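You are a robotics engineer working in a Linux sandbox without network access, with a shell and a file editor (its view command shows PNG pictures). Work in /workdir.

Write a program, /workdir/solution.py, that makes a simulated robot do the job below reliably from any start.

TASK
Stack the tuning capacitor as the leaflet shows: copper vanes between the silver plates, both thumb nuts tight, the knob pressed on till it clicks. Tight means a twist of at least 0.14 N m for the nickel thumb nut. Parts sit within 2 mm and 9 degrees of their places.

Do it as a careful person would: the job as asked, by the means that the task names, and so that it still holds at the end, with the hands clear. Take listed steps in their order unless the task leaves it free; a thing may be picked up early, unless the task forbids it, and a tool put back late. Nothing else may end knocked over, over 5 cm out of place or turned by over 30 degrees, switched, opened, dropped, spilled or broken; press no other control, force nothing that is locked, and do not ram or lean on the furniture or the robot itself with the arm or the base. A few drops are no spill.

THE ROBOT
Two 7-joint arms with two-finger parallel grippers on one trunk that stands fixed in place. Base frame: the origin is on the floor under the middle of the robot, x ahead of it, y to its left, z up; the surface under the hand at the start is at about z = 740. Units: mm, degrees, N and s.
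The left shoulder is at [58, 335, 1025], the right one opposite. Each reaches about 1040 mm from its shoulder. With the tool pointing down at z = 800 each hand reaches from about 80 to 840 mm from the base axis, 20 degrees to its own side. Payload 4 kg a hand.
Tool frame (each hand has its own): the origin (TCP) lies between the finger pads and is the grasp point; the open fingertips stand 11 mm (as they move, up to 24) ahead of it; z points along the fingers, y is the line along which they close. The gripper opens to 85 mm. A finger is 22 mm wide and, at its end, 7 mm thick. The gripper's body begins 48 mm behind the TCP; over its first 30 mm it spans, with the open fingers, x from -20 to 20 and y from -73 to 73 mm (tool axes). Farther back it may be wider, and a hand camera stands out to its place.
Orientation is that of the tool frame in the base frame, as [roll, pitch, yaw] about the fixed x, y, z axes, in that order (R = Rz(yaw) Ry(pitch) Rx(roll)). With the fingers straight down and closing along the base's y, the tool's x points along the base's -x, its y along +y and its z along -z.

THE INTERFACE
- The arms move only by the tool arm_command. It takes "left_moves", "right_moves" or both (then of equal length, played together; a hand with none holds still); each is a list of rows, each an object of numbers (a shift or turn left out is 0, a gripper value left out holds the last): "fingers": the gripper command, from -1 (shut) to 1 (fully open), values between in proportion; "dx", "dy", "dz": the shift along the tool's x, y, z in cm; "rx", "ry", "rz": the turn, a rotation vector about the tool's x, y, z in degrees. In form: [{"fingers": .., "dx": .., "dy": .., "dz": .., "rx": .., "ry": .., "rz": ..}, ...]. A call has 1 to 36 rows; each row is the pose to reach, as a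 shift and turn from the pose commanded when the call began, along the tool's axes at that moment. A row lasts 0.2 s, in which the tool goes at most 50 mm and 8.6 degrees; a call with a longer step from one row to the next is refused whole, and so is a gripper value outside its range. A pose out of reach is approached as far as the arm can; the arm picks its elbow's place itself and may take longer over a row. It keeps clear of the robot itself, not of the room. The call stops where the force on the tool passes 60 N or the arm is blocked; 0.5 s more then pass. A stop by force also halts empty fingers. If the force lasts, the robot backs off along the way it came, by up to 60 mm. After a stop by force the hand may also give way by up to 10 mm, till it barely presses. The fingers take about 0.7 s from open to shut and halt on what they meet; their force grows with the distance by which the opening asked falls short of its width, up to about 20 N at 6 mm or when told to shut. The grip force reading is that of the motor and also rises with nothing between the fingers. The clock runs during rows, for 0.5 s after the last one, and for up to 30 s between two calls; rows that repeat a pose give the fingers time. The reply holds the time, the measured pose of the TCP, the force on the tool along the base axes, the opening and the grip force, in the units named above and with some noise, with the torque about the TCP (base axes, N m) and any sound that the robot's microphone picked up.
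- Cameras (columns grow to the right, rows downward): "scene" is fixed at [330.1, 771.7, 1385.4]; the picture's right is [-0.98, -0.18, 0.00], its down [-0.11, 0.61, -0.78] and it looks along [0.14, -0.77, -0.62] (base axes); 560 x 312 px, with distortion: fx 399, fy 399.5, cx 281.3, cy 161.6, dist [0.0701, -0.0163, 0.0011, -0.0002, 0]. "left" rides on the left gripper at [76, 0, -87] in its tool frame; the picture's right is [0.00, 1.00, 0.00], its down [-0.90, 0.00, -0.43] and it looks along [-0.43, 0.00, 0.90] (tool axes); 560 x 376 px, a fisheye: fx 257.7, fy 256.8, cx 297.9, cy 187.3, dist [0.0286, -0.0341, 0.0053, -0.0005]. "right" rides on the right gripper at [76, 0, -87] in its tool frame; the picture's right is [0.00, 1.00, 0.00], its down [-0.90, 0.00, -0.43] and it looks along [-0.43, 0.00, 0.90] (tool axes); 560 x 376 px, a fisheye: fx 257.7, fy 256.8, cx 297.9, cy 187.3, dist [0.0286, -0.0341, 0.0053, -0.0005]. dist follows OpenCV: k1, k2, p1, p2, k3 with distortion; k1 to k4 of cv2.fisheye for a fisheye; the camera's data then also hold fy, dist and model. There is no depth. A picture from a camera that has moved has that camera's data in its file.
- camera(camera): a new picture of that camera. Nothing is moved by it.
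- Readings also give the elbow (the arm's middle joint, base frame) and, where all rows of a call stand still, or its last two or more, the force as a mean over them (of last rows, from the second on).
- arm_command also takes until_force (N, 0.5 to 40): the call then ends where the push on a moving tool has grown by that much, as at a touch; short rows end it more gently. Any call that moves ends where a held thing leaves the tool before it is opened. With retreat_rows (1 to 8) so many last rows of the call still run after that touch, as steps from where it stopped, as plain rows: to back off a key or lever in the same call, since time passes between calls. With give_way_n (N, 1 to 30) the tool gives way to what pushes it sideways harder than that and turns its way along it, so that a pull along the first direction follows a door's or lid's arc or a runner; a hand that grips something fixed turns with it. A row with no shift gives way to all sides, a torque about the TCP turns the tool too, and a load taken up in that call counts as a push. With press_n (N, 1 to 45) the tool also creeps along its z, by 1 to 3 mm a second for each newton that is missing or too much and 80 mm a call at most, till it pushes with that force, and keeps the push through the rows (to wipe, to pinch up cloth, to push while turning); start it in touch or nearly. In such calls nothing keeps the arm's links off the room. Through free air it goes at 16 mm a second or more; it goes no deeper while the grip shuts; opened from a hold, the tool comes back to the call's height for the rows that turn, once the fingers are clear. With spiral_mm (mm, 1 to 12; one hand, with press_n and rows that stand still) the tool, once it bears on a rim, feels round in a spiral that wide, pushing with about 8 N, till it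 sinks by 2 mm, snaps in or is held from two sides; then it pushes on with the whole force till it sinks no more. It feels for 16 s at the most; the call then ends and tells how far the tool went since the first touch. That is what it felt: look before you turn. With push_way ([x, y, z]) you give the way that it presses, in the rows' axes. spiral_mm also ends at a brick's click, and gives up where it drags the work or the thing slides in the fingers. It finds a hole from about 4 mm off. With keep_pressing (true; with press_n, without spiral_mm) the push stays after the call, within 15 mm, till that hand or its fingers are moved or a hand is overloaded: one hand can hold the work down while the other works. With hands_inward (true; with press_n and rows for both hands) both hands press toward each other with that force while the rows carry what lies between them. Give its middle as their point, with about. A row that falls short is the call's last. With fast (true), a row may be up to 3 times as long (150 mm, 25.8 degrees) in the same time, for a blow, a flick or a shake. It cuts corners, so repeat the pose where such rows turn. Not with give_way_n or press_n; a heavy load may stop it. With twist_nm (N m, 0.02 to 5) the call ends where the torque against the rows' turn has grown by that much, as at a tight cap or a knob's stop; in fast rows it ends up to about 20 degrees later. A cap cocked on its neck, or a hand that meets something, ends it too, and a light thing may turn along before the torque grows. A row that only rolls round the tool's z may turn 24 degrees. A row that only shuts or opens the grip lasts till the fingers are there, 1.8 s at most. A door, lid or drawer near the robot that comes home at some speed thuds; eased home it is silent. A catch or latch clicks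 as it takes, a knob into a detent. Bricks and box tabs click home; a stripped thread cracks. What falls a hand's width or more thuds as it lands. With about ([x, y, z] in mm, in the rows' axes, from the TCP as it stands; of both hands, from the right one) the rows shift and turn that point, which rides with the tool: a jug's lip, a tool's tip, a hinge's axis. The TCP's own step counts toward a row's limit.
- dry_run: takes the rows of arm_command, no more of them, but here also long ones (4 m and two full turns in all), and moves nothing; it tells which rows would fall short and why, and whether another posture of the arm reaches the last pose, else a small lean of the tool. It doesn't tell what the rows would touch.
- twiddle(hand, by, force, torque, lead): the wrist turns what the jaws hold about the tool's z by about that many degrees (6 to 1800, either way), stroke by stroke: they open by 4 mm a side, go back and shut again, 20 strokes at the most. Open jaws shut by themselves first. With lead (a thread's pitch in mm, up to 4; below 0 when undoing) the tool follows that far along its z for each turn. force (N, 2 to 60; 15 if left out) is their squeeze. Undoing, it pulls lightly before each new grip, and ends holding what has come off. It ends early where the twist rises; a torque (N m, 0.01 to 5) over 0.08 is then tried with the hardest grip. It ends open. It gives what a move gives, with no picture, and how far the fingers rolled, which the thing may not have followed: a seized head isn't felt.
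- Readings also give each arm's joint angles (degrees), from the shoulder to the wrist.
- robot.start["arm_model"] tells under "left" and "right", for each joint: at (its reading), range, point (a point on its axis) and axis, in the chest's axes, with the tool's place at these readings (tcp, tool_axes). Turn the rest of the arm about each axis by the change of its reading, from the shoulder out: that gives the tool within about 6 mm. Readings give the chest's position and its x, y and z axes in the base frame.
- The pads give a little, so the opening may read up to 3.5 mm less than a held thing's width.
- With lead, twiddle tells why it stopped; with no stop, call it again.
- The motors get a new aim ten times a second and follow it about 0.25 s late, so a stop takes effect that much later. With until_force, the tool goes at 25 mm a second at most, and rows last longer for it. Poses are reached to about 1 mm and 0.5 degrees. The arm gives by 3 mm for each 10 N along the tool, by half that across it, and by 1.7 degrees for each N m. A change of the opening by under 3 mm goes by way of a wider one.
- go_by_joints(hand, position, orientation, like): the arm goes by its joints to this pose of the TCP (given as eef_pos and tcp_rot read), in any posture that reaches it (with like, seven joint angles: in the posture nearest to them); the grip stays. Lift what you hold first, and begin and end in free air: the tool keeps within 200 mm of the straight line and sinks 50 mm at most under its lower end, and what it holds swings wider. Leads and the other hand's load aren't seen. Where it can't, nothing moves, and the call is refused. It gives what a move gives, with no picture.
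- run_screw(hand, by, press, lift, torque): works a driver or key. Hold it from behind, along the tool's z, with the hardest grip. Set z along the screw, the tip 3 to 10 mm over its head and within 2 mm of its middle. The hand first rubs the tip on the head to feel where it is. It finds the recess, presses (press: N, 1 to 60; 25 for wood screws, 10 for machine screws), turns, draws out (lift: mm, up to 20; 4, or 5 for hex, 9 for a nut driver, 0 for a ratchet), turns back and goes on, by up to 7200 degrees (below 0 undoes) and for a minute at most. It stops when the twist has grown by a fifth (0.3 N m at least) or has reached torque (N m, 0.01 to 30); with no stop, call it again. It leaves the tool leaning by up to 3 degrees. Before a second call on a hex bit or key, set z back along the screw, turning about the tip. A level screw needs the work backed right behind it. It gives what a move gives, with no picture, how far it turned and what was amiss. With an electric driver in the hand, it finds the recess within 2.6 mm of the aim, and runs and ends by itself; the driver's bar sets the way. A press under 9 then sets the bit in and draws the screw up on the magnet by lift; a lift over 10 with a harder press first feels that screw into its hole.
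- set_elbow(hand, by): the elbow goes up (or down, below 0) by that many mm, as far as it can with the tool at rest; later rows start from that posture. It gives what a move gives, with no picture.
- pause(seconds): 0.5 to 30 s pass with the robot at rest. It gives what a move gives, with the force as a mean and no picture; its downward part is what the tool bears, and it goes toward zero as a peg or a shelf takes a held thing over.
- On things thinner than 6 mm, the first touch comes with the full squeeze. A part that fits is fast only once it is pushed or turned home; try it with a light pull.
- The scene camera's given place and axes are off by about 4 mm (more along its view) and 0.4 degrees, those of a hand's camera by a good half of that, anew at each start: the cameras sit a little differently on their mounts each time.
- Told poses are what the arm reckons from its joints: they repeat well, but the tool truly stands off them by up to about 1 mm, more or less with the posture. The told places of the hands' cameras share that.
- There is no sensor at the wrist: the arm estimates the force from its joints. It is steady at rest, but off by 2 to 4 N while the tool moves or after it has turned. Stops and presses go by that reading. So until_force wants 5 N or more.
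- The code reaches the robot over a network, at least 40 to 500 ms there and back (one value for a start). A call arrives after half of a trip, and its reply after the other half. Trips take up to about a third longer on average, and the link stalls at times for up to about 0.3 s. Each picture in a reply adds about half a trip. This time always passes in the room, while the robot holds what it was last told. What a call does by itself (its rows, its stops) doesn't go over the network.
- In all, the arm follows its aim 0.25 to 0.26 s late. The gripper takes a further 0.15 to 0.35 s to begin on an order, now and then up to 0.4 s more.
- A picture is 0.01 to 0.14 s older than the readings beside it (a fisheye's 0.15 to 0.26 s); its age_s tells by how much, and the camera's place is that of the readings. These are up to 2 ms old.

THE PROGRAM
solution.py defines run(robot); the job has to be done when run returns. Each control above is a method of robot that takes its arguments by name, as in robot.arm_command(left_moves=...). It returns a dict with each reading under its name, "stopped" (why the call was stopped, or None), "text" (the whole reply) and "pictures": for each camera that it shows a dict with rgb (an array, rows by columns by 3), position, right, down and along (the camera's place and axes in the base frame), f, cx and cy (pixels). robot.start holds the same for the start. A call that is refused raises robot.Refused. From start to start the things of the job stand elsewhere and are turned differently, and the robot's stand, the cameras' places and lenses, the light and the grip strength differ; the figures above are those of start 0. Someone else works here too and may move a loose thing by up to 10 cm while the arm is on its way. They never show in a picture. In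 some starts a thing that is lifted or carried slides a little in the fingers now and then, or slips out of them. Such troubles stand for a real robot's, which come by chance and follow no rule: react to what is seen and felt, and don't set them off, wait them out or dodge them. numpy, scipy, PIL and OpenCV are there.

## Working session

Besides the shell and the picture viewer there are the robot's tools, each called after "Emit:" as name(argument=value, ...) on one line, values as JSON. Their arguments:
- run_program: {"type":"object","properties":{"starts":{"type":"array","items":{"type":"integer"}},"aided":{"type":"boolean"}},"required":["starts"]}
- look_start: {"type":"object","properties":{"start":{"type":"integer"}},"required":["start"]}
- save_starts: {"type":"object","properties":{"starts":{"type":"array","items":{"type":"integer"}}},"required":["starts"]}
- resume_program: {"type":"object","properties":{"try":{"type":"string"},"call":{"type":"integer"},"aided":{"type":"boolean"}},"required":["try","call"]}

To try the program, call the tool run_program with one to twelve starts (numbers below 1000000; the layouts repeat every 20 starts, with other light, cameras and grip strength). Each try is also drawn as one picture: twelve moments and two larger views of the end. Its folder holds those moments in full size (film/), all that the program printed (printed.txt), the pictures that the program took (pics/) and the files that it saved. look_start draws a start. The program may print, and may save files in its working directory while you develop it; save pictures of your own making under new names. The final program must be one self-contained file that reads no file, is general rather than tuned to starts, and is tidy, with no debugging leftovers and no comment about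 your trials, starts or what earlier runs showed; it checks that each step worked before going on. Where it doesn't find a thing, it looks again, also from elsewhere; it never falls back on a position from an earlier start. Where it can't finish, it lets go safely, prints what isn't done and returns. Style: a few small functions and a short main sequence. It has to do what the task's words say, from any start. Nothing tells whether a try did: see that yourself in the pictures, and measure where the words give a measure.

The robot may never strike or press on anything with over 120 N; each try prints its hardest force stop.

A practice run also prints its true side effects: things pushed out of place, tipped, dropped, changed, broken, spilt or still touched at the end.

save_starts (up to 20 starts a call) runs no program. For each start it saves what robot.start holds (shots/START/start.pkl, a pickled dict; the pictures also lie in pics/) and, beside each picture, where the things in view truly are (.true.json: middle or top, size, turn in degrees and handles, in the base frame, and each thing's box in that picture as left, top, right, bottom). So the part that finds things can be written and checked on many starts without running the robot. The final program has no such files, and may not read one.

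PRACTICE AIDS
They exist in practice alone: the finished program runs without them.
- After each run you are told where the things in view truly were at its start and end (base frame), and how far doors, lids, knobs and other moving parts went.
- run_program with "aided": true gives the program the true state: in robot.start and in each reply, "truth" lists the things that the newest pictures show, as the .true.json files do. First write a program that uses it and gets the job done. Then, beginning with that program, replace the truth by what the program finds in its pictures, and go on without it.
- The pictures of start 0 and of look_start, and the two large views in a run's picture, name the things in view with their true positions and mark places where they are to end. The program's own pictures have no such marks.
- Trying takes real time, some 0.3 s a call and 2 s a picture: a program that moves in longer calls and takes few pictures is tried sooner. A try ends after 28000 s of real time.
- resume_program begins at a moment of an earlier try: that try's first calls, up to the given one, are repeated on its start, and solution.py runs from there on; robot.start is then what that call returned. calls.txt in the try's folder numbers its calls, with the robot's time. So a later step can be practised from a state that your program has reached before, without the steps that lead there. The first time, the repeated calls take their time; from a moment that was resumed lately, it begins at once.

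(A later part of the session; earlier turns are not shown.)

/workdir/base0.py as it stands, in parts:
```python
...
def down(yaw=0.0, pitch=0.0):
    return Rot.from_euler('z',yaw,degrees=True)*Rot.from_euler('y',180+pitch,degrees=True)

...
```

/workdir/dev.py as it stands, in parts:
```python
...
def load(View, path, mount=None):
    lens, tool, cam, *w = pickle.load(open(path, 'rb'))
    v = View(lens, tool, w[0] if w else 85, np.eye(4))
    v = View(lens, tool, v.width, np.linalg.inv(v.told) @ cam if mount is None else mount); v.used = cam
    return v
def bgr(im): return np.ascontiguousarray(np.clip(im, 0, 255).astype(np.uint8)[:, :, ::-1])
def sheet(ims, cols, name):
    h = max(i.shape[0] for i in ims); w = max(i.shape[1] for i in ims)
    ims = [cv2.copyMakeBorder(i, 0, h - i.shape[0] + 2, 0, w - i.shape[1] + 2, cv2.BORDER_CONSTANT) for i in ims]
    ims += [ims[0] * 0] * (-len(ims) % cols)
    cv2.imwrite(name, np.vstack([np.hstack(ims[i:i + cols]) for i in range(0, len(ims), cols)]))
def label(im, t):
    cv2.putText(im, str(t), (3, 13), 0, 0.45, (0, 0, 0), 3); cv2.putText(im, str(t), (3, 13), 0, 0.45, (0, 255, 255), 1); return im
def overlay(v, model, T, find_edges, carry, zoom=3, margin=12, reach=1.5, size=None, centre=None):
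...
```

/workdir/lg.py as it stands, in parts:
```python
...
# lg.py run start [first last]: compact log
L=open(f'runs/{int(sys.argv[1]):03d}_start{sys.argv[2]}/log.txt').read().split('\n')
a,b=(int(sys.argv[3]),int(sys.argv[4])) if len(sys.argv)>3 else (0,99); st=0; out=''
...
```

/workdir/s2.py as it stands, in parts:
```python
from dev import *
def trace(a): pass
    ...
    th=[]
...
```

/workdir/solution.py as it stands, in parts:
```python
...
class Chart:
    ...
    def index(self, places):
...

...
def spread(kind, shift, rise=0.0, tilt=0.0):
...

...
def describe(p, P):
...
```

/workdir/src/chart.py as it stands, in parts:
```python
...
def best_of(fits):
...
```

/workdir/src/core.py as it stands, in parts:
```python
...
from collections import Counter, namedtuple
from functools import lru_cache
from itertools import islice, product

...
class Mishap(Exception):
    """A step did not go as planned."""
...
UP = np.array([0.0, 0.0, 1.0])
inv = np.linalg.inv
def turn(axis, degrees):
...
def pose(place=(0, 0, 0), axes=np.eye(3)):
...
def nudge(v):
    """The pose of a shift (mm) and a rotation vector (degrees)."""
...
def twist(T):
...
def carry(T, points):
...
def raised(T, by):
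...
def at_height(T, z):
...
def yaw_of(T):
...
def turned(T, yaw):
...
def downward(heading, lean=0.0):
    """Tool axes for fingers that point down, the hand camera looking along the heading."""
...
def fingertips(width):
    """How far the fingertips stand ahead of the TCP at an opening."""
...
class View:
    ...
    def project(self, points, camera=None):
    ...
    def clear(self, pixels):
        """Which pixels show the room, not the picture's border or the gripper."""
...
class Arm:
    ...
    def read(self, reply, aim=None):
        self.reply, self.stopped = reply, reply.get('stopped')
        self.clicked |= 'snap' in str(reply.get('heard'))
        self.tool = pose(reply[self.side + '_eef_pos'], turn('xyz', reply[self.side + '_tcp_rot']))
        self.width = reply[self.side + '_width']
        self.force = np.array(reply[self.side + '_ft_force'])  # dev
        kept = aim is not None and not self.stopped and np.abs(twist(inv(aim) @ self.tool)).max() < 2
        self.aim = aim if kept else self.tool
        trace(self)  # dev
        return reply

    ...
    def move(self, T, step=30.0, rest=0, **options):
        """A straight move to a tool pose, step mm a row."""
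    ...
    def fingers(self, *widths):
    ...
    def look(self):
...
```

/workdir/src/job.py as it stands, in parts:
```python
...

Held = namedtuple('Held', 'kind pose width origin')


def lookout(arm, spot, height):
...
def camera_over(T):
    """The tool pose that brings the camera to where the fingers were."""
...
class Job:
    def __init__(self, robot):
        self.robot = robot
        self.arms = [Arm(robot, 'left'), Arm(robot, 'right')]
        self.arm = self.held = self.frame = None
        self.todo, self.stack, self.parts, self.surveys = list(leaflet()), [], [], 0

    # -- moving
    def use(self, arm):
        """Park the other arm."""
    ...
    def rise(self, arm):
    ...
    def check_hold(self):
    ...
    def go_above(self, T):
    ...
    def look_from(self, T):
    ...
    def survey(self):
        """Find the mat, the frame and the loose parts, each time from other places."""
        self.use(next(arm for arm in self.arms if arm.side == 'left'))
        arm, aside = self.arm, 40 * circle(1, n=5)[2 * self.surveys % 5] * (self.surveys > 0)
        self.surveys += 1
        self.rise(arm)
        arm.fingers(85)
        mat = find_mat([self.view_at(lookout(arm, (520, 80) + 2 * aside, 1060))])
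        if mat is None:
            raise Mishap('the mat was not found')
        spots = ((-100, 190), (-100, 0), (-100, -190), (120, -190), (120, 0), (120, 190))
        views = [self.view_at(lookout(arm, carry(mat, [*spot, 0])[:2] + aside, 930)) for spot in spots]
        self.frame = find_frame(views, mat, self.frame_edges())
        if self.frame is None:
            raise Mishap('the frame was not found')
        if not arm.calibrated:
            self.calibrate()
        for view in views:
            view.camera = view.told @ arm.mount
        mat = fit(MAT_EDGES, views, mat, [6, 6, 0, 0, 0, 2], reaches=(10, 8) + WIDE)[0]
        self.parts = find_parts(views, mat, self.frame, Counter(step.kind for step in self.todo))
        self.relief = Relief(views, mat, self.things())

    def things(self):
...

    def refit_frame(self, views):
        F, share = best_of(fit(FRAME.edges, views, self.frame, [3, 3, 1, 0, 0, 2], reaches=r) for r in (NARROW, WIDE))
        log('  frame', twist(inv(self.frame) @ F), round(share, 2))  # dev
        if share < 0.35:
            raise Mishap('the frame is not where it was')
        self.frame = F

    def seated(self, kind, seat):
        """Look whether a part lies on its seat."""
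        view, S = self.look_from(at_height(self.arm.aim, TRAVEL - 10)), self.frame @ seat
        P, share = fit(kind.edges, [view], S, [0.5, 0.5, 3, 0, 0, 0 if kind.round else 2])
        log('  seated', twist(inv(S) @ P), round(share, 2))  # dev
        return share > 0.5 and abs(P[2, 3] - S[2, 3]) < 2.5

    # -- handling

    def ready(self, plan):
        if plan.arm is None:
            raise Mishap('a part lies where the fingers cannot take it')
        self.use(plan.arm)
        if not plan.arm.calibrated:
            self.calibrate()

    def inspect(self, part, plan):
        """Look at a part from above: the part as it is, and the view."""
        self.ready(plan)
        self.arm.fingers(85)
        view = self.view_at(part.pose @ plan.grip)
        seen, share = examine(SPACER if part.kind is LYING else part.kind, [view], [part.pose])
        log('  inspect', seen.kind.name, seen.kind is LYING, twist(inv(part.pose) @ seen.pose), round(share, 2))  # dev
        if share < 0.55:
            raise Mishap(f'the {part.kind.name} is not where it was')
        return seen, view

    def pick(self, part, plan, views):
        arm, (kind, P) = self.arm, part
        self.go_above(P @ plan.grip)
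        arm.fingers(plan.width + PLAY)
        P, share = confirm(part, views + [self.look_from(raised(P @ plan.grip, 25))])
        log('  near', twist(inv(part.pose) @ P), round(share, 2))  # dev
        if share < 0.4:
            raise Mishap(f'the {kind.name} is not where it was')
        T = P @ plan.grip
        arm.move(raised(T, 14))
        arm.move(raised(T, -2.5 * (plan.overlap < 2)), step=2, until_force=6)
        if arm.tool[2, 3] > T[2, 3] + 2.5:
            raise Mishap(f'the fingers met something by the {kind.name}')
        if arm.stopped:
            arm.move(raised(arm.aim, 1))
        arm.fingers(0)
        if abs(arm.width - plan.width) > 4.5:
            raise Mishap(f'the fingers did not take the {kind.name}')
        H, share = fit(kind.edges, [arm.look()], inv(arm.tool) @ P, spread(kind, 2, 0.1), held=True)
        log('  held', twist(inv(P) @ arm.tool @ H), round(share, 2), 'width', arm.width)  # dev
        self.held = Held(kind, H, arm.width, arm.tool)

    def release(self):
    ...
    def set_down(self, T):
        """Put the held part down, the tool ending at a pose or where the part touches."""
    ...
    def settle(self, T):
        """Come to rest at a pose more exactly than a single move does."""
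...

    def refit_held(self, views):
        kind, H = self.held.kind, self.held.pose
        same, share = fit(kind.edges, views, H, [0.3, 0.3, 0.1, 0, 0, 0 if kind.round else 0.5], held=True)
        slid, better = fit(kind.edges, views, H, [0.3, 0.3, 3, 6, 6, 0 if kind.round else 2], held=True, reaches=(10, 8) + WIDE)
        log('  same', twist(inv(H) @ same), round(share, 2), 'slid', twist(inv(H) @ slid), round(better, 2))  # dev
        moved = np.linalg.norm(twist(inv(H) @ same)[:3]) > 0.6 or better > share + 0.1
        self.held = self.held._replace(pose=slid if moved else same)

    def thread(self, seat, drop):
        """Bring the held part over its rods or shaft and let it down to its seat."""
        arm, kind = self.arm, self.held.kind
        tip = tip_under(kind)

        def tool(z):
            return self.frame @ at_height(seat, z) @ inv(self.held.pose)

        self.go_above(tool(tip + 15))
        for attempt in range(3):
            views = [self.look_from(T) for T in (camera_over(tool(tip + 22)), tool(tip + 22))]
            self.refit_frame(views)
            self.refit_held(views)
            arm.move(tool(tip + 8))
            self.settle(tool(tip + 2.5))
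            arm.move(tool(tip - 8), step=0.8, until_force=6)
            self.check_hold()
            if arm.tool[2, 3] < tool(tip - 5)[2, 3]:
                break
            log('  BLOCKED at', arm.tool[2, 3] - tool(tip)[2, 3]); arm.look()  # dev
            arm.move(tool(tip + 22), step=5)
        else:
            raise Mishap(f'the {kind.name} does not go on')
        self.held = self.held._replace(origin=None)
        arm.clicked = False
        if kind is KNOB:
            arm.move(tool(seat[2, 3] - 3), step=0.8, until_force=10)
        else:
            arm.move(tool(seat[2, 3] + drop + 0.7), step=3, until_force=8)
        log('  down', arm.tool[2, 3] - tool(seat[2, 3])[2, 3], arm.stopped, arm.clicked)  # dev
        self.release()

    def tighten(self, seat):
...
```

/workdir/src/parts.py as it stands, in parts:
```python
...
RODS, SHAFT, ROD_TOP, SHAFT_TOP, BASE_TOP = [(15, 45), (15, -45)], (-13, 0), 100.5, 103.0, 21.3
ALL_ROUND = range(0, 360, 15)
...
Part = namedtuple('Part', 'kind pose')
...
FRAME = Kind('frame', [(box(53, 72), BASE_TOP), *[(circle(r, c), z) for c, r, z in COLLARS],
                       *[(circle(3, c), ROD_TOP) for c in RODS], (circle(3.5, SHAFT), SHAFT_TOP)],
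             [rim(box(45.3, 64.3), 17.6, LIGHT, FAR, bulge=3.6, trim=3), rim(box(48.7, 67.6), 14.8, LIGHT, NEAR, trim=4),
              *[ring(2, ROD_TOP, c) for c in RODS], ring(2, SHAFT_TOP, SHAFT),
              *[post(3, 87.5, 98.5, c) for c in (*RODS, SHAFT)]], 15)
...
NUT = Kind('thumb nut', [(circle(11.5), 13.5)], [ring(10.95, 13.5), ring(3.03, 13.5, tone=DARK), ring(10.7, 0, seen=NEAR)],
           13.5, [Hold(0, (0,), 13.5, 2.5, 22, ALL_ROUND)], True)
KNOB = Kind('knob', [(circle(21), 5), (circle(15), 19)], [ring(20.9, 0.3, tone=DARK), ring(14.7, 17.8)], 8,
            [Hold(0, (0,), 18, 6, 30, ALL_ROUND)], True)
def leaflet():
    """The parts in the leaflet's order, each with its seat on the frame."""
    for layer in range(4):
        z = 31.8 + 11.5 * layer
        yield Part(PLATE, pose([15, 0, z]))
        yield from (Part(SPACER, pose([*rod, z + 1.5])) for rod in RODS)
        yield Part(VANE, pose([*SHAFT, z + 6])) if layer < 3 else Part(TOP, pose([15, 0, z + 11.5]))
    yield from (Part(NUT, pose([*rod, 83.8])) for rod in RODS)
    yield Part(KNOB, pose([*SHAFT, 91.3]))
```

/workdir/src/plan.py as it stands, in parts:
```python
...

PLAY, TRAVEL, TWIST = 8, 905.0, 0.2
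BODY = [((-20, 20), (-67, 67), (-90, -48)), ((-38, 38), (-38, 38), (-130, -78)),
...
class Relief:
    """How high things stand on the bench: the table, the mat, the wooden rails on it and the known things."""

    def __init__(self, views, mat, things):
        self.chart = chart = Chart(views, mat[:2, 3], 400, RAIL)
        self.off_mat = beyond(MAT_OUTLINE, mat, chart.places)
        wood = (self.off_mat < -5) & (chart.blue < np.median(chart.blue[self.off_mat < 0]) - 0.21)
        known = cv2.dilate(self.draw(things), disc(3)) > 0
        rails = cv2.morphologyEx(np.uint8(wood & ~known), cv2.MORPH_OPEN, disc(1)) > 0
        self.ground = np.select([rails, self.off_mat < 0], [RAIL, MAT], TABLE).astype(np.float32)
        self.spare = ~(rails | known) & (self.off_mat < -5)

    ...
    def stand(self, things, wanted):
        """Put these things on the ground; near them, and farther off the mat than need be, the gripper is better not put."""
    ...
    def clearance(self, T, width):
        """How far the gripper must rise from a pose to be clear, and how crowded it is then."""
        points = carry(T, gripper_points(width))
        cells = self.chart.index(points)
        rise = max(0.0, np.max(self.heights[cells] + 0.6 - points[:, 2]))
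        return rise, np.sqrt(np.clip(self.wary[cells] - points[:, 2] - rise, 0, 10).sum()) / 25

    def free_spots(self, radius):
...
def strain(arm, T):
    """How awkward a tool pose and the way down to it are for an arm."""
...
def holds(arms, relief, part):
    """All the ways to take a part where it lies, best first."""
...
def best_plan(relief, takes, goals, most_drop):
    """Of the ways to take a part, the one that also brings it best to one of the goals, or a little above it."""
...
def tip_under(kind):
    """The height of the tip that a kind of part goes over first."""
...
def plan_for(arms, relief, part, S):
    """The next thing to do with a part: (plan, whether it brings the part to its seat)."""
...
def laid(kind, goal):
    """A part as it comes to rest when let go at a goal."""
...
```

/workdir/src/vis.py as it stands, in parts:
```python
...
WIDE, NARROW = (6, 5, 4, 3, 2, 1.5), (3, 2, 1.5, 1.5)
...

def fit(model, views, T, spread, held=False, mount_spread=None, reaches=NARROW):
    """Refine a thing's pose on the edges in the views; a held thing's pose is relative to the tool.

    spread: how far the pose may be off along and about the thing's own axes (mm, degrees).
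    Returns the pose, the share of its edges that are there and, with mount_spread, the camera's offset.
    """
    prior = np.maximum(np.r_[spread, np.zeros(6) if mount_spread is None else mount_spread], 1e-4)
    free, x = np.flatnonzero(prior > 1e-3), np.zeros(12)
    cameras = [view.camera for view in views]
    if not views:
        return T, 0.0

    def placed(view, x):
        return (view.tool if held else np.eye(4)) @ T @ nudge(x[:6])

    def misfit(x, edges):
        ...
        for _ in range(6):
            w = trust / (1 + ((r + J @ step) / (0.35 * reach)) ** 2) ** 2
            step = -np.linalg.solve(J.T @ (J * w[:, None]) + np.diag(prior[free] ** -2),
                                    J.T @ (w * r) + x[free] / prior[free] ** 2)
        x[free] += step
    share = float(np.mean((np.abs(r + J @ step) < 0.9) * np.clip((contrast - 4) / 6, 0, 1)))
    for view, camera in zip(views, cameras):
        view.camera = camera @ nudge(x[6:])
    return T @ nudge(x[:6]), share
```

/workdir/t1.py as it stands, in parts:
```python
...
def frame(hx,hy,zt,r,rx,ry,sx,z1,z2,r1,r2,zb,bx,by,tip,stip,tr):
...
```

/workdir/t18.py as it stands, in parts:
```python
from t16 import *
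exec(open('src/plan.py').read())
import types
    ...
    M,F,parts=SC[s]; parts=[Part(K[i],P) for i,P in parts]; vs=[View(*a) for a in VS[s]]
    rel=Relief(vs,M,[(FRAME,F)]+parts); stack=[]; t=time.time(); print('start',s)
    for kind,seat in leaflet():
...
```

```bash
cd /workdir && sed -n '176,330p' runs/015_start40/trace.txt | grep -e view -e same -e "nut offset" -e held -e BLOCK | sed 's/  */ /g' | cut -c1-110 | tr '\n' '|' | cut -c1-2200; echo; grep -n -e view -e same -e held -e BLOCK runs/013_start0/trace.txt | sed 's/  */ /g' | awk -F'view ' '$2>=135&&$2<=139{f=1} f&&n++<12' | tr '\n' '|'
cat > s3.py <<'E'
import sys
from s2 import *
# s3.py cols run:start:n ... crops round the TCP
ims=[]
for a in sys.argv[2:]:
    run,st,n=a.split(':'); v=load(View,f'runs/{int(run):03d}_start{st}/v{int(n):03d}.pkl'); c=v.project(carry(v.tool,[[0,0,16]]))[0]; z=3; w=100
    M=np.array([[z,0,-(c[0]-w/2)*z],[0,z,-(c[1]-w/2)*z]]); ims.append(label(cv2.warpAffine(bgr(v.rgb),M,(w*z,w*z),flags=cv2.INTER_CUBIC),a))
sheet(ims,int(sys.argv[1]),'v/s.png')
E
python s3.py 5 15:40:29 15:40:30 15:40:31 15:40:33 15:40:35 13:0:136 13:0:137 13:0:138 13:0:139 13:0:141
```

```text
 held [-0.06 0.31 0. -0. 0. -0. ] 0.77 width 21.2| view 30| view 31| same [-0.15 -0. 0.01 -0. 0. -0. ] 0.69 slid [-0.05 -0.06 0.04 -0.21 -0.52 -0. ] 0.68|thumb nut offset (0.7, 0) got [ 0.64 -0. -2.48] True| view 32| view 33| same [-0.18 0.24 0.03 -0. 0. -0. ] 0.76 slid [ 0.01 -0.01 0.43 -0.56 -0.06 -0. ] 0.76|thumb nut offset (0, 1.2) got [-0.44 1.8 -1.55] True| . 336.3 l [469.4 136.7 866.4] w 21.2 F [0. 0. 2.4] stopped in row 3 (left hand): it sank and bears again, or | spiral [ -0.04 6.4 -11.65] 5.7 stopped in row 3 (left hand): it sank and bears again, or is held from two sid| view 34| view 35| same [-0.09 0.35 0.02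 -0. 0. -0. ] 0.75 slid [ 0.01 0.04 0.29 -1.21 0.24 -0. ] 0.74|thumb nut offset (-1.8, 0) got [-1.4 0.03 -1.19] True| . 370.4 l [461.8 130.8 873.4] w 21.2 F [-1.4 0.1 1.2] stopped in row 3 (left hand): it sank and bears again, | spiral [-7.3 0.63 -4.39] 12.0 stopped in row 3 (left hand): it sank and bears again, or is held from two side| view 36| view 37| same [ 0.09 -0.13 -0.01 -0. 0. -0. ] 0.75 slid [-0.03 -0.07 -0.3 -0.27 0.02 -0. ] 0.74|thumb nut offset (1.5, -2) got [ 1.84 -2.9 -5.3 ] True| . 402.8 l [477. 125.5 810. ] w 21.2 F [ 0.8 0.1 -1.9] stopped in row 3 (left hand): it sank and bears again, | spiral [ 7.84 -4.5 -67.8 ] 12.8 stopped in row 3 (left hand): it sank and bears again, or is held from two si| view 38| view 39| same [-0.03 0.06 0.01 -0. 0. -0. ] 0.67 slid [-0. 0.02 0.13 -0. 0.18 0. ] 0.66| BLOCKED at -1.4414296048358892| view 40| view 41| view 42| same [ 0. 0.12 0.01 -0. 0. -0. ] 0.74 slid [-0.01 -0.01 0.03 -0.71 0.19 -0. ] 0.71| BLOCKED at -1.7310251339956721| view 43| view 44| view 45| same [-0.05 0.01 0. -0. 0. -0. ] 0.75 slid [-0.02 0.03 -0.01 0.09 -0.18 -0. ] 0.75| BLOCKED at -1.2409525264447439| view 46| view 47| view 48| view 49| view 50| view 51|

869: view 135|874: view 136|875: held [ 0.21 0. 0. -0. 0. -0. ] 0.74 width 21.1|880: view 137|882: view 138|884: same [ 0.06 0.06 -0. 0. 0. 0. ] 0.48 slid [-0. -0.02 0.54 4.63 4.5 -0. ] 0.37|888: BLOCKED at -1.5811359897875263|889: view 139|892: view 140|894: view 141|896: same [-0.05 0.1 0.01 0. 0. 0. ] 0.25 slid [ 0.03 0. -1.85 1.33 1.64 0. ] 0.67|900: BLOCKED at -3.344984084132193|
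```

View /workdir/v/s.png

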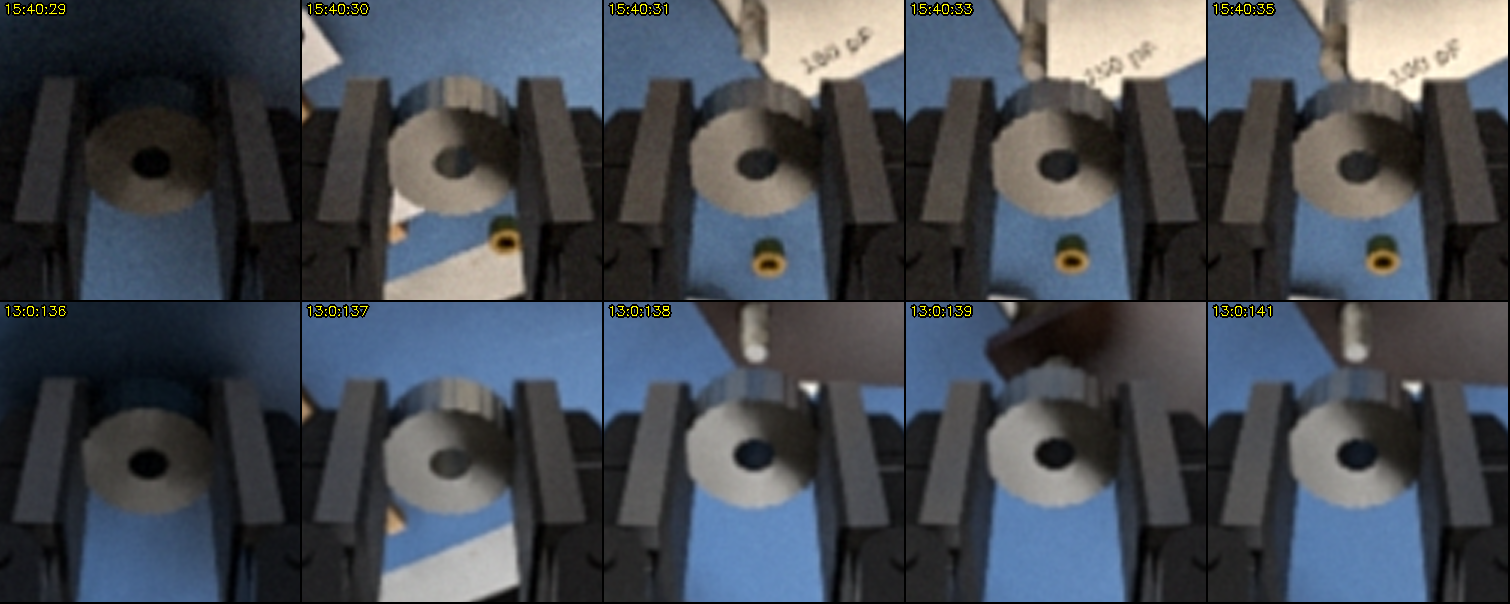

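```bash
cd /workdir && sed -n '176,345p' runs/015_start40/trace.txt | grep -e "frame" -e "nut offset" -e MISHAP -e BLOCK | sed 's/  */ /g' | cut -c1-70 | tr '\n' '|'; cat > s4.py <<'E'
import sys
from s2 import *
ims=[]
F=pose([455.6,85.2,751],turn('z',0.17))
for n in (30,31,40,42,45):
    v=load(View,f'runs/015_start40/v{n:03d}.pkl')
    G,sh=best_of(fit(FRAME.edges,[v],pose([dx,dy,0])@F,[3,3,0.1,0,0,2],reaches=WIDE) for dx in (-5,0,5) for dy in (-5,0,5,10))
    print(n,twist(G),round(sh,2),v.tool[:3,3]); ims.append(label(overlay(v,FRAME.edges,G,find_edges,carry,zoom=1.5,size=(320,280)),n))
sheet(ims,3,'v/s.png')
E
python s4.py
```

```text
 frame [ 0.35 -0.16 -0.06 0. 0. 0.03] 0.87|thumb nut offset (0.7, 0) got [ 0.64 -0. -2.48] True| frame [-3.24 1.12 -0.1 0. 0. -1.52] 0.42|thumb nut offset (0, 1.2) got [-0.44 1.8 -1.55] True| frame [-0.41 0.14 -0.24 0. 0. 0.14] 0.48|thumb nut offset (-1.8, 0) got [-1.4 0.03 -1.19] True| frame [ 0.13 -0.24 -0. 0. 0. -0.08] 0.48|thumb nut offset (1.5, -2) got [ 1.84 -2.9 -5.3 ] True| frame [ 0.03 0.56 0.24 0. 0. -0.02] 0.46| BLOCKED at -1.4414296048358892| frame [0.01 0.48 0.2 0. 0. 0.12] 0.45| BLOCKED at -1.7310251339956721| frame [-0.1 1.55 -0.39 0. 0. -0.05] 0.49| BLOCKED at -1.2409525264447439|MISHAP the thumb nut does not go on|frame [452.17 92.65 750.65 0. 0. -1.22] 0.79|30 [455.94  85.02 750.97   0.     0.     0.23] 0.99 [405.1 167.9 900.1]
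31 [455.42  84.81 750.99   0.     0.     0.2 ] 0.91 [470.8 129.5 900.3]
40 [452.34  92.29 750.98   0.     0.    -0.72] 0.82 [469.1 130.3 876.6]
42 [452.22  92.6  750.99   0.     0.    -1.3 ] 0.87 [469.  130.7 899.8]
45 [452.55  92.56 751.01   0.     0.    -1.06] 0.85 [469.3 131.5 900.1]
```

View /workdir/v/s.png

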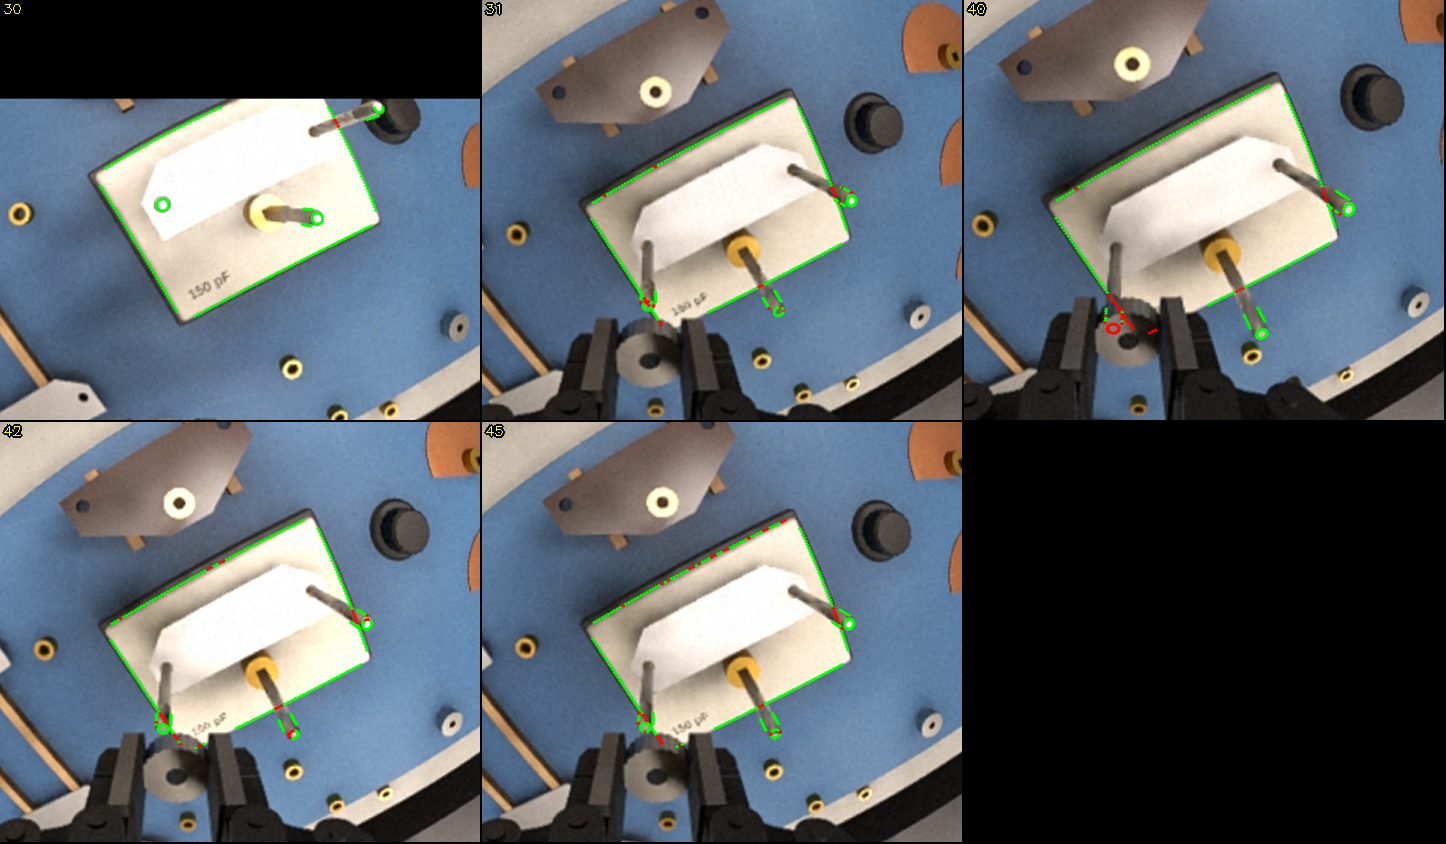

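```bash
cd /workdir && python - <<'E'
p='src/vis.py'; s=open(p).read()
s=s.replace("def fit(model, views, T, spread, held=False, mount_spread=None, reaches=NARROW):","def fit(model, views, T, spread, held=False, about=np.eye(4), mount_spread=None, reaches=NARROW):")
s=s.replace("spread: how far the pose may be off along and about the thing's own axes (mm, degrees).","spread: how far the pose may be off (mm, degrees) along and round the axes of about, a pose on the thing.")
s=s.replace("""    def placed(view, x):
        return (view.tool if held else np.eye(4)) @ T @ nudge(x[:6])
""","""    def moved(x):
        return T @ about @ nudge(x[:6]) @ inv(about)

    def placed(view, x):
        return view.tool @ moved(x) if held else moved(x)
""").replace("    return T @ nudge(x[:6]), share","    return moved(x), share")
open(p,'w').write(s)

p='src/core.py'; s=open(p).read()
s=s.replace("""        self.width = reply[self.side + '_width']
""","""        self.width, self.squeeze = reply[self.side + '_width'], reply[self.side + '_finger_force']
""")
open(p,'w').write(s)

p='src/parts.py'; s=open(p).read()
s=s.replace("pose([*SHAFT, 91.3])","pose([*SHAFT, 92.3])")
open(p,'w').write(s)

p='src/plan.py'; s=open(p).read()
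s=s.replace("PLAY, TRAVEL, TWIST = 8, 905.0, 0.2","PLAY, TRAVEL = 8, 905.0")
s=s.replace("def __init__(self, views, mat, things):\n        self.chart","def __init__(self, views, mat, things, failed):\n        self.failed = failed\n        self.chart")
s=s.replace("""        return rise, np.sqrt(np.clip(self.wary[cells] - points[:, 2] - rise, 0, 10).sum()) / 25
""","""        tried = sum(np.abs(twist(inv(failed) @ raised(T, rise))).max() < 5 for failed in self.failed)
        return rise, np.sqrt(np.clip(self.wary[cells] - points[:, 2] - rise, 0, 10).sum()) / 25 + 2 * tried
""").replace("and how crowded it is then.","and how crowded or ill-tried the place is then.")
open(p,'w').write(s)

p='src/job.py'; s=open(p).read()
s=s.replace("Held = namedtuple('Held', 'kind pose width origin')\n","Held = namedtuple('Held', 'kind pose width origin')\nTWIST, SQUEEZE, THREAD_START = 0.16, 26.0, 5.5\n")
s=s.replace("""        self.todo, self.stack, self.parts, self.surveys = list(leaflet()), [], [], 0
""","""        self.todo, self.stack, self.parts, self.failed, self.surveys = list(leaflet()), [], [], [], 0
""").replace("Relief(views, mat, self.things())","Relief(views, mat, self.things(), self.failed)")
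a=s.index("    def refit_frame("); b=s.index("    # -- handling")
s=s[:a]+'''    def refit_frame(self, views):
        F, share = fit(FRAME.edges, views, self.frame, [3, 3, 1, 0, 0, 2])
        if share < 0.7:
            guesses = [self.frame @ pose([x, y, 0]) for x, y in product((0, -7, 7), repeat=2)]
            F, share = best_of([(F, share)] + [fit(FRAME.edges, views, T, [3, 3, 1, 0, 0, 3], reaches=WIDE) for T in guesses])
        log('  frame', twist(inv(self.frame) @ F), round(share, 2))  # dev
        if share < 0.45:
            raise Mishap('the frame is not where it was')
        self.frame = F

    def find_on_frame(self, kind, seat):
        """Hover over a seat and look for a part on its rods or shaft: its pose, or None."""
        spot = [*(self.frame @ seat)[:2, 3], TRAVEL - 10]
        choices = [(arm, pose(spot, downward(heading))) for arm in self.arms for heading in ALL_ROUND]
        arm, T = min(choices, key=lambda choice: strain(*choice) + 0.4 * (choice[0] is not self.arm))
        self.ready(arm)
        self.go_above(T)
        arm.fingers(50)
        views = [self.look_from(V) for V in (camera_over(T), T)]
        self.refit_frame(views)
        guesses = [self.frame @ at_height(seat, z) for z in np.arange(seat[2, 3], tip_under(kind), 3)]
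        P, share = best_of(fit(kind.edges, views, G, spread(kind, 0.5, 3, 0 if kind.round else 5)) for G in guesses)
        log('  on frame', twist(inv(self.frame @ seat) @ P), round(share, 2))  # dev
        return P if share > 0.5 else None

    def seated(self, kind, seat):
        """Look whether a part lies on its seat."""
        view, S = self.look_from(at_height(self.arm.aim, TRAVEL - 10)), self.frame @ seat
        P, share = fit(kind.edges, [view], S, [0.5, 0.5, 3, 0, 0, 0 if kind.round else 2])
        log('  seated', twist(inv(S) @ P), round(share, 2))  # dev
        return share > 0.5 and abs(P[2, 3] - S[2, 3]) < 2

'''+s[b:]
s=s.replace('''    def ready(self, plan):
        if plan.arm is None:
            raise Mishap('a part lies where the fingers cannot take it')
        self.use(plan.arm)
        if not plan.arm.calibrated:
''','''    def ready(self, arm):
        if arm is None:
            raise Mishap('a part lies where the fingers cannot take it')
        self.use(arm)
        if not arm.calibrated:
''').replace("self.ready(plan)\n","self.ready(plan.arm)\n")
s=s.replace('''        if arm.tool[2, 3] > T[2, 3] + 2.5:
            raise''','''        if arm.tool[2, 3] > T[2, 3] + 2.5:
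            self.failed.append(T)
            raise''').replace('''        if abs(arm.width - plan.width) > 4.5:
            raise''','''        if abs(arm.width - plan.width) > 4.5:
            self.failed.append(T)
            raise''').replace("'width', arm.width)","'width', arm.width, arm.squeeze)")
a=s.index("    def refit_held(")
s=s[:a]+'''    def refit_held(self, views):
        """See how the part sits in the fingers now; it may have slid down and swung between the pads."""
        kind, H = self.held.kind, self.held.pose
        same = fit(kind.edges, views, H, [0.3, 0.3, 0.1, 0, 0, 0 if kind.round else 0.5], held=True)[0]
        share = fit(kind.edges, views[-1:], same, spread(kind, 0.1), held=True)[1]
        pads = inv(H) @ pose([0, 0, fingertips(self.held.width) - 5])
        slid, better = best_of(fit(kind.edges, views[-1:], H @ pose([0, 0, -down]), [0.4, 0.2, 2, 0.3, 8, 0 if kind.round else 1],
                                   held=True, about=pads, reaches=WIDE) for down in (0, 2.5, 5))
        log('  same', twist(inv(H) @ same), round(share, 2), 'slid', twist(inv(H) @ slid), round(better, 2))  # dev
        moved = np.linalg.norm((same - H)[:3, 3]) > 0.6 or better > share + 0.1
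        self.held = self.held._replace(pose=slid if moved and (inv(H) @ slid)[2, 3] < 1 else same)

    def thread(self, seat):
        """Bring the held part over its rods or shaft and a little way on to them."""
        arm, kind = self.arm, self.held.kind

        def tool(above_tip):
            return self.frame @ at_height(seat, tip_under(kind) + above_tip) @ inv(self.held.pose)

        self.go_above(tool(15))
        for attempt in range(3):
            views = [self.look_from(T) for T in (camera_over(tool(22)), tool(22))]
            self.refit_frame(views)
            self.refit_held(views)
            arm.move(tool(8))
            self.settle(tool(2.5))
            arm.move(tool(-8), step=0.8, until_force=8 if attempt else 6)
            if attempt == 2 and arm.tool[2, 3] > tool(-5)[2, 3]:
                log('  SPIRAL at', arm.tool[2, 3] - tool(0)[2, 3])  # dev
                arm.move(raised(arm.aim, 1))
                arm.move(arm.aim, rest=2, press_n=6, spiral_mm=2, push_way=(-arm.aim[2, :3]).tolist())
            self.check_hold()
            off = arm.tool[:3, 3] - tool(0)[:3, 3]
            if off[2] < -5 and np.hypot(*off[:2]) < 3:
                self.held = self.held._replace(origin=None)
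                return
            log('  BLOCKED at', off); arm.look()  # dev
            arm.move(at_height(arm.aim, tool(22)[2, 3]), step=5)
        raise Mishap(f'the {kind.name} does not go on')

    def lower(self, seat, drop):
        """Let the held part down its rods or shaft and let go; the knob is pressed home."""
        arm, T = self.arm, self.frame @ seat @ inv(self.held.pose)
        if self.held.kind is KNOB:
            arm.clicked = False
            arm.move(raised(T, -4.5), step=0.8, until_force=12)
        elif arm.tool[2, 3] > T[2, 3] + drop + 0.7:
            arm.move(raised(T, drop + 0.7), step=3, until_force=8)
        log('  down', round(arm.tool[2, 3] - T[2, 3], 1), round(drop, 1), arm.stopped and 'STOPPED' or '', arm.clicked or '')  # dev
        self.release()

    def slips_round(self):
        """Turn a nut with a firm grip: whether it stands so fast that the pads ride over its corners.

        That takes about 0.011 N m for each newton of squeeze.
        """
        arm = self.arm
        arm.move(turned(arm.aim, -40))
        arm.fingers(0)
        if abs(arm.width - 21.5) > 2:
            raise Mishap('the fingers did not take the thumb nut')
        if arm.squeeze > SQUEEZE:
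            arm.fingers(arm.width - 6 * SQUEEZE / arm.squeeze)
        widths = [arm.width]
        while len(widths) < 14 and widths[-1] < min(widths) + 0.6:
            arm.move(turned(arm.aim, 6))
            widths.append(arm.width)
        log('  slips', widths, arm.squeeze)  # dev
        return widths[-1] >= min(widths) + 0.6

    def tighten(self, seat):
        """Run a nut down its rod till the twist rises, then on till the fingers can turn it no farther."""
        snug = False
        for _ in range(8):
            P = self.find_on_frame(NUT, seat)
            if P is None:
                raise Mishap('the thumb nut is not on its rod')
            arm, T = self.arm, pose(P[:3, 3] + (4 + fingertips(22)) * UP, self.arm.aim[:3, :3])
            arm.fingers(22 + PLAY + 2)
            self.settle(raised(T, 12))
            arm.move(T, step=3, until_force=8)
            if snug:
                tight, snug = self.slips_round(), False
            else:
                reply = arm.read(self.robot.twiddle(hand=arm.side, by=900, force=12, torque=TWIST, lead=1.0))
                log('  twiddle', reply['text'].split('\\n')[-2:], round(arm.tool[2, 3] - T[2, 3], 1))  # dev
                tight, snug = False, bool(arm.stopped) or P[2, 3] < (self.frame @ seat)[2, 3] + 1.5
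            self.release()
            if tight:
                return
        raise Mishap('the thumb nut does not come tight')

    def fetch(self, part, seat):
        """Take up a part so that it can go on its seat, moving it first if need be: its plan."""
        self.parts = [other for other in self.parts if other is not part]
        for _ in range(4):
            self.relief.stand(self.things(), part.pose)
            part, view = self.inspect(part, plan_for(self.arms, self.relief, part, self.frame @ seat)[0])
            plan, final = plan_for(self.arms, self.relief, part, self.frame @ seat)
            log('  plan', final, describe(plan, part.pose))  # dev
            if plan.arm is self.arm:
                self.pick(part, plan, [view])
                if final:
                    return plan
                self.set_down(plan.goal @ plan.grip)
                part = laid(part.kind, plan.goal)
        raise Mishap(f'the {part.kind.name} cannot be taken well')

    def push_down(self, part, seat):
        """Take hold of a part that has stuck on its rods or shaft and bring it down."""
        self.relief.stand(self.things(), part.pose)
        seat = turned(seat, yaw_of(inv(self.frame) @ part.pose) if part.kind.round else 0)
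        plan = best_plan(self.relief, holds(self.arms, self.relief, part), [self.frame @ seat], np.inf)
        self.ready(plan.arm)
        self.pick(part, plan, [])
        self.held = self.held._replace(origin=None)
        self.lower(seat, plan.drop)

    def place(self, kind, seat, attempt):
        """Put a part on its seat, or finish that where an earlier attempt left it on the frame."""
        loose = sorted((part for part in self.parts if part.kind.name == kind.name),
                       key=lambda part: np.linalg.norm(part.pose[:2, 3] - self.frame[:2, 3]))
        rest = raised(seat, THREAD_START) if kind is NUT else seat
        P = self.find_on_frame(kind, seat) if attempt and len(loose) < sum(step.kind is kind for step in self.todo) else None
        if P is None and not loose:
            raise Mishap(f'no {kind.name} was found')
        if P is None:
            plan = self.fetch(loose[attempt % len(loose)], rest)
            rest = turned(rest, yaw_of(inv(self.frame) @ plan.goal) if kind.round else 0)
            self.thread(rest)
            self.lower(rest, plan.drop)
        elif P[2, 3] > (self.frame @ rest)[2, 3] + 1.8 or (kind is KNOB and not self.clicked()):
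            self.push_down(Part(kind, P), rest)
        elif kind is not NUT:
            return
        if kind is NUT:
            self.tighten(seat)
        if not self.seated(kind, seat) or (kind is KNOB and not self.clicked()):
            raise Mishap(f'the {kind.name} is not on its seat')

    def clicked(self):
        return any(arm.clicked for arm in self.arms)

    def let_go(self):
        """Put back what is held, and lift the hand."""
        if self.held and self.held.origin is not None:
            self.rise(self.arm)
            self.set_down(self.held.origin)
        elif self.held or (self.arm and self.arm.aim[2, 3] < TRAVEL - 15):
            self.release()

    def do_next(self):
        """Do the leaflet's next step, looking round anew after each mishap: whether it is done."""
        kind, seat = self.todo[0]
        for attempt in range(8):
            log('STEP', len(self.stack), kind.name, attempt, self.arms[0].reply['t'])  # dev
            try:
                if attempt or not self.surveys:
                    self.let_go()
                    self.survey()
                self.place(kind, seat, attempt)
                self.stack.append(self.todo.pop(0))
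                return True
            except (Mishap, self.robot.Refused) as trouble:
                log('MISHAP', trouble, self.arms[0].reply['t'])  # dev
                print(f'Step {len(self.stack) + 1}: {trouble}')
            for arm in self.arms:
                arm.calibrated &= attempt != 2
        return False

    def finish(self):
        """Let go and take both hands clear."""
        for action in (self.let_go, self.let_go, *[partial(self.withdraw, arm) for arm in self.arms]):
            with suppress(Mishap, self.robot.Refused):
                action()


def run(robot):
    job = Job(robot)
    while job.todo and job.do_next():
        pass
    job.finish()
    print('Not done: ' + ', '.join(step.kind.name for step in job.todo) if job.todo else 'The capacitor is stacked.')
'''
open(p,'w').write(s)
p='src/core.py'; s=open(p).read()
s=s.replace("from functools import lru_cache\n","from contextlib import suppress\nfrom functools import lru_cache, partial\n")
open(p,'w').write(s)
E
sed -i 's/Relief(vs,M,\[(FRAME,F)\]+parts)/Relief(vs,M,[(FRAME,F)]+parts,[])/' t18.py; python build.py; python -m pyflakes solution.py 2>&1 | head
cat > t20.py <<'E'
from s2 import *
exec(open('src/plan.py').read()); exec(open('src/job.py').read())
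import types,s2,sys
def log(*a): print(*a)
def test(run,st,kind,P0,n0,ns,w):
    V=lambda n: load(View,f'runs/{run:03d}_start{st}/v{n:03d}.pkl')
    v0=V(n0); c=v0.tool@pose([0,0,0])
    H=best_of(fit(kind.edges,[v0],inv(v0.tool)@turned(pose([*carry(v0.tool,[0,0,fingertips(w)])[:2],751]),y),spread(kind,2,0.1),held=True,reaches=WIDE) for y in ([0] if kind.round else range(0,360,10)))[0]
    j=types.SimpleNamespace(held=Held(kind,H,w,None))
    for pair in ns: Job.refit_held(j,[V(n) for n in pair])
test(13,0,NUT,None,136,[(137,138),(140,141),(143,144)],21.1)
print(); test(15,40,NUT,None,29,[(30,31),(32,33)],21.1)
print(); test(13,18,KNOB,None,191,[(192,193),(195,196)],29.9)
E
python t20.py; grep -h "same" runs/013_start[03]/trace.txt -B4 | grep -e view -e same | sed 's/  */ /g' | awk '/view/{v=$2} /same/{split($0,a,"]"); s=a[2]+0; b=a[3]+0; if (b>s+0.1) print v,$0}'
```

```text
1120 lines
python3.13: No module named pyflakes
  same [ 0.08  0.06 -0.    0.    0.    0.  ] 0.25 slid [-0.18  0.19 -1.75  2.08  2.07  0.01] 0.75
  same [ 0.12 -0.01 -0.01  0.    0.    0.  ] 0.76 slid [-0.26  0.28 -0.68 -0.11 -0.09 -0.  ] 0.8
  same [ 0.25 -0.26 -0.03  0.    0.    0.  ] 0.74 slid [-0.22  0.26 -1.49 -0.    0.01 -0.  ] 0.76

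  same [-0.16  0.    0.01 -0.    0.   -0.  ] 0.71 slid [-0.08 -0.04  0.07 -0.46 -0.48 -0.  ] 0.7
  same [-0.18  0.24  0.03 -0.    0.   -0.  ] 0.83 slid [-0.02 -0.    0.26 -0.5  -0.49 -0.  ] 0.8

  same [-0.21 -0.    0.02 -0.    0.    0.  ] 0.48 slid [-0.35  0.09  0.85  0.28  0.54 -0.  ] 0.59
  same [ 0.63 -0.22 -0.04  0.   -0.   -0.  ] 0.61 slid [ 0.61 -0.36 -0.92 -0.91 -1.55 -0.01] 0.59
32  same [-0.08 0.22 0.02 0. 0. 0. ] 0.57 slid [-0.01 0.04 0.12 -1.25 -2.92 -0. ] 0.72
59  same [-0.08 0.14 0.01 0. 0. -0. ] 0.52 slid [-0. 0.02 0.03 -2.14 -0.78 0. ] 0.64
123  same [ 0.02 0.09 -0.01 -0. 0. -0. ] 0.26 slid [-0.02 0.07 -0.09 -2.2 -4.67 0. ] 0.54
141  same [-0.05 0.1 0.01 0. 0. 0. ] 0.25 slid [ 0.03 0. -1.85 1.33 1.64 0. ] 0.67
62  same [-0.12 0.01 0.01 0. 0. -0. ] 0.53 slid [-0.01 -0.05 -0.11 -0.7 -2.96 0. ] 0.66
68  same [-0.16 0.17 0.02 -0. 0. 0. ] 0.56 slid [ 0.03 0.03 0.14 -1.99 -1.97 0. ] 0.69
95  same [-0.1 0.18 0.02 0. 0. -0. ] 0.57 slid [ 0. 0.01 0.02 -2.44 -1.57 -0. ] 0.68
101  same [-0.21 0.3 0.01 0. 0. -0.09] 0.43 slid [-0.05 0.31 0.36 -1.68 0.76 -2.97] 0.67
110  same [-0.15 -0.27 -0.02 0. -0. 0.32] 0.44 slid [-0.29 0.09 -5.59 8.06 3.05 0.28] 0.76
```

```bash
cd /workdir && cat > sm.py <<'E'
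import sys,re,glob
# sm.py run: one summary per start
for d in sorted(glob.glob(f'runs/{int(sys.argv[1]):03d}_start*'),key=lambda d:int(d.split('start')[1])):
    L=open(d+'/log.txt').read().split('\n'); st=0; ev=[]; N=0
    for l in L:
        if l.startswith('STEP'): st=int(l.split()[1]); t=l.split()[-1]
        if l.startswith('MISHAP'): ev.append(f'{st}:'+re.sub(r'the |is |silver |copper |thumb ','',l[7:]).rsplit(' ',1)[0])
        if 'BLOCKED' in l: ev.append(f'{st}:blk')
        if 'SPIRAL' in l: ev.append(f'{st}:spiral')
        if 'STOPPED' in l: ev.append(f'{st}:stop{l.split()[1]}')
        if l.startswith('  held') and not N: N=l.split()[-1]
    pr=open(d+'/printed.txt').read().strip().split('\n')[-1][:50]
    out=[]
    for e in ev:
        if out and out[-1][0]==e: out[-1][1]+=1
        else: out.append([e,1])
    print(d.split('start')[1],f'N{N} t{t}',pr,'|','; '.join(e+(f' x{n}' if n>1 else '') for e,n in out))
E
```

```text
(no output)
```

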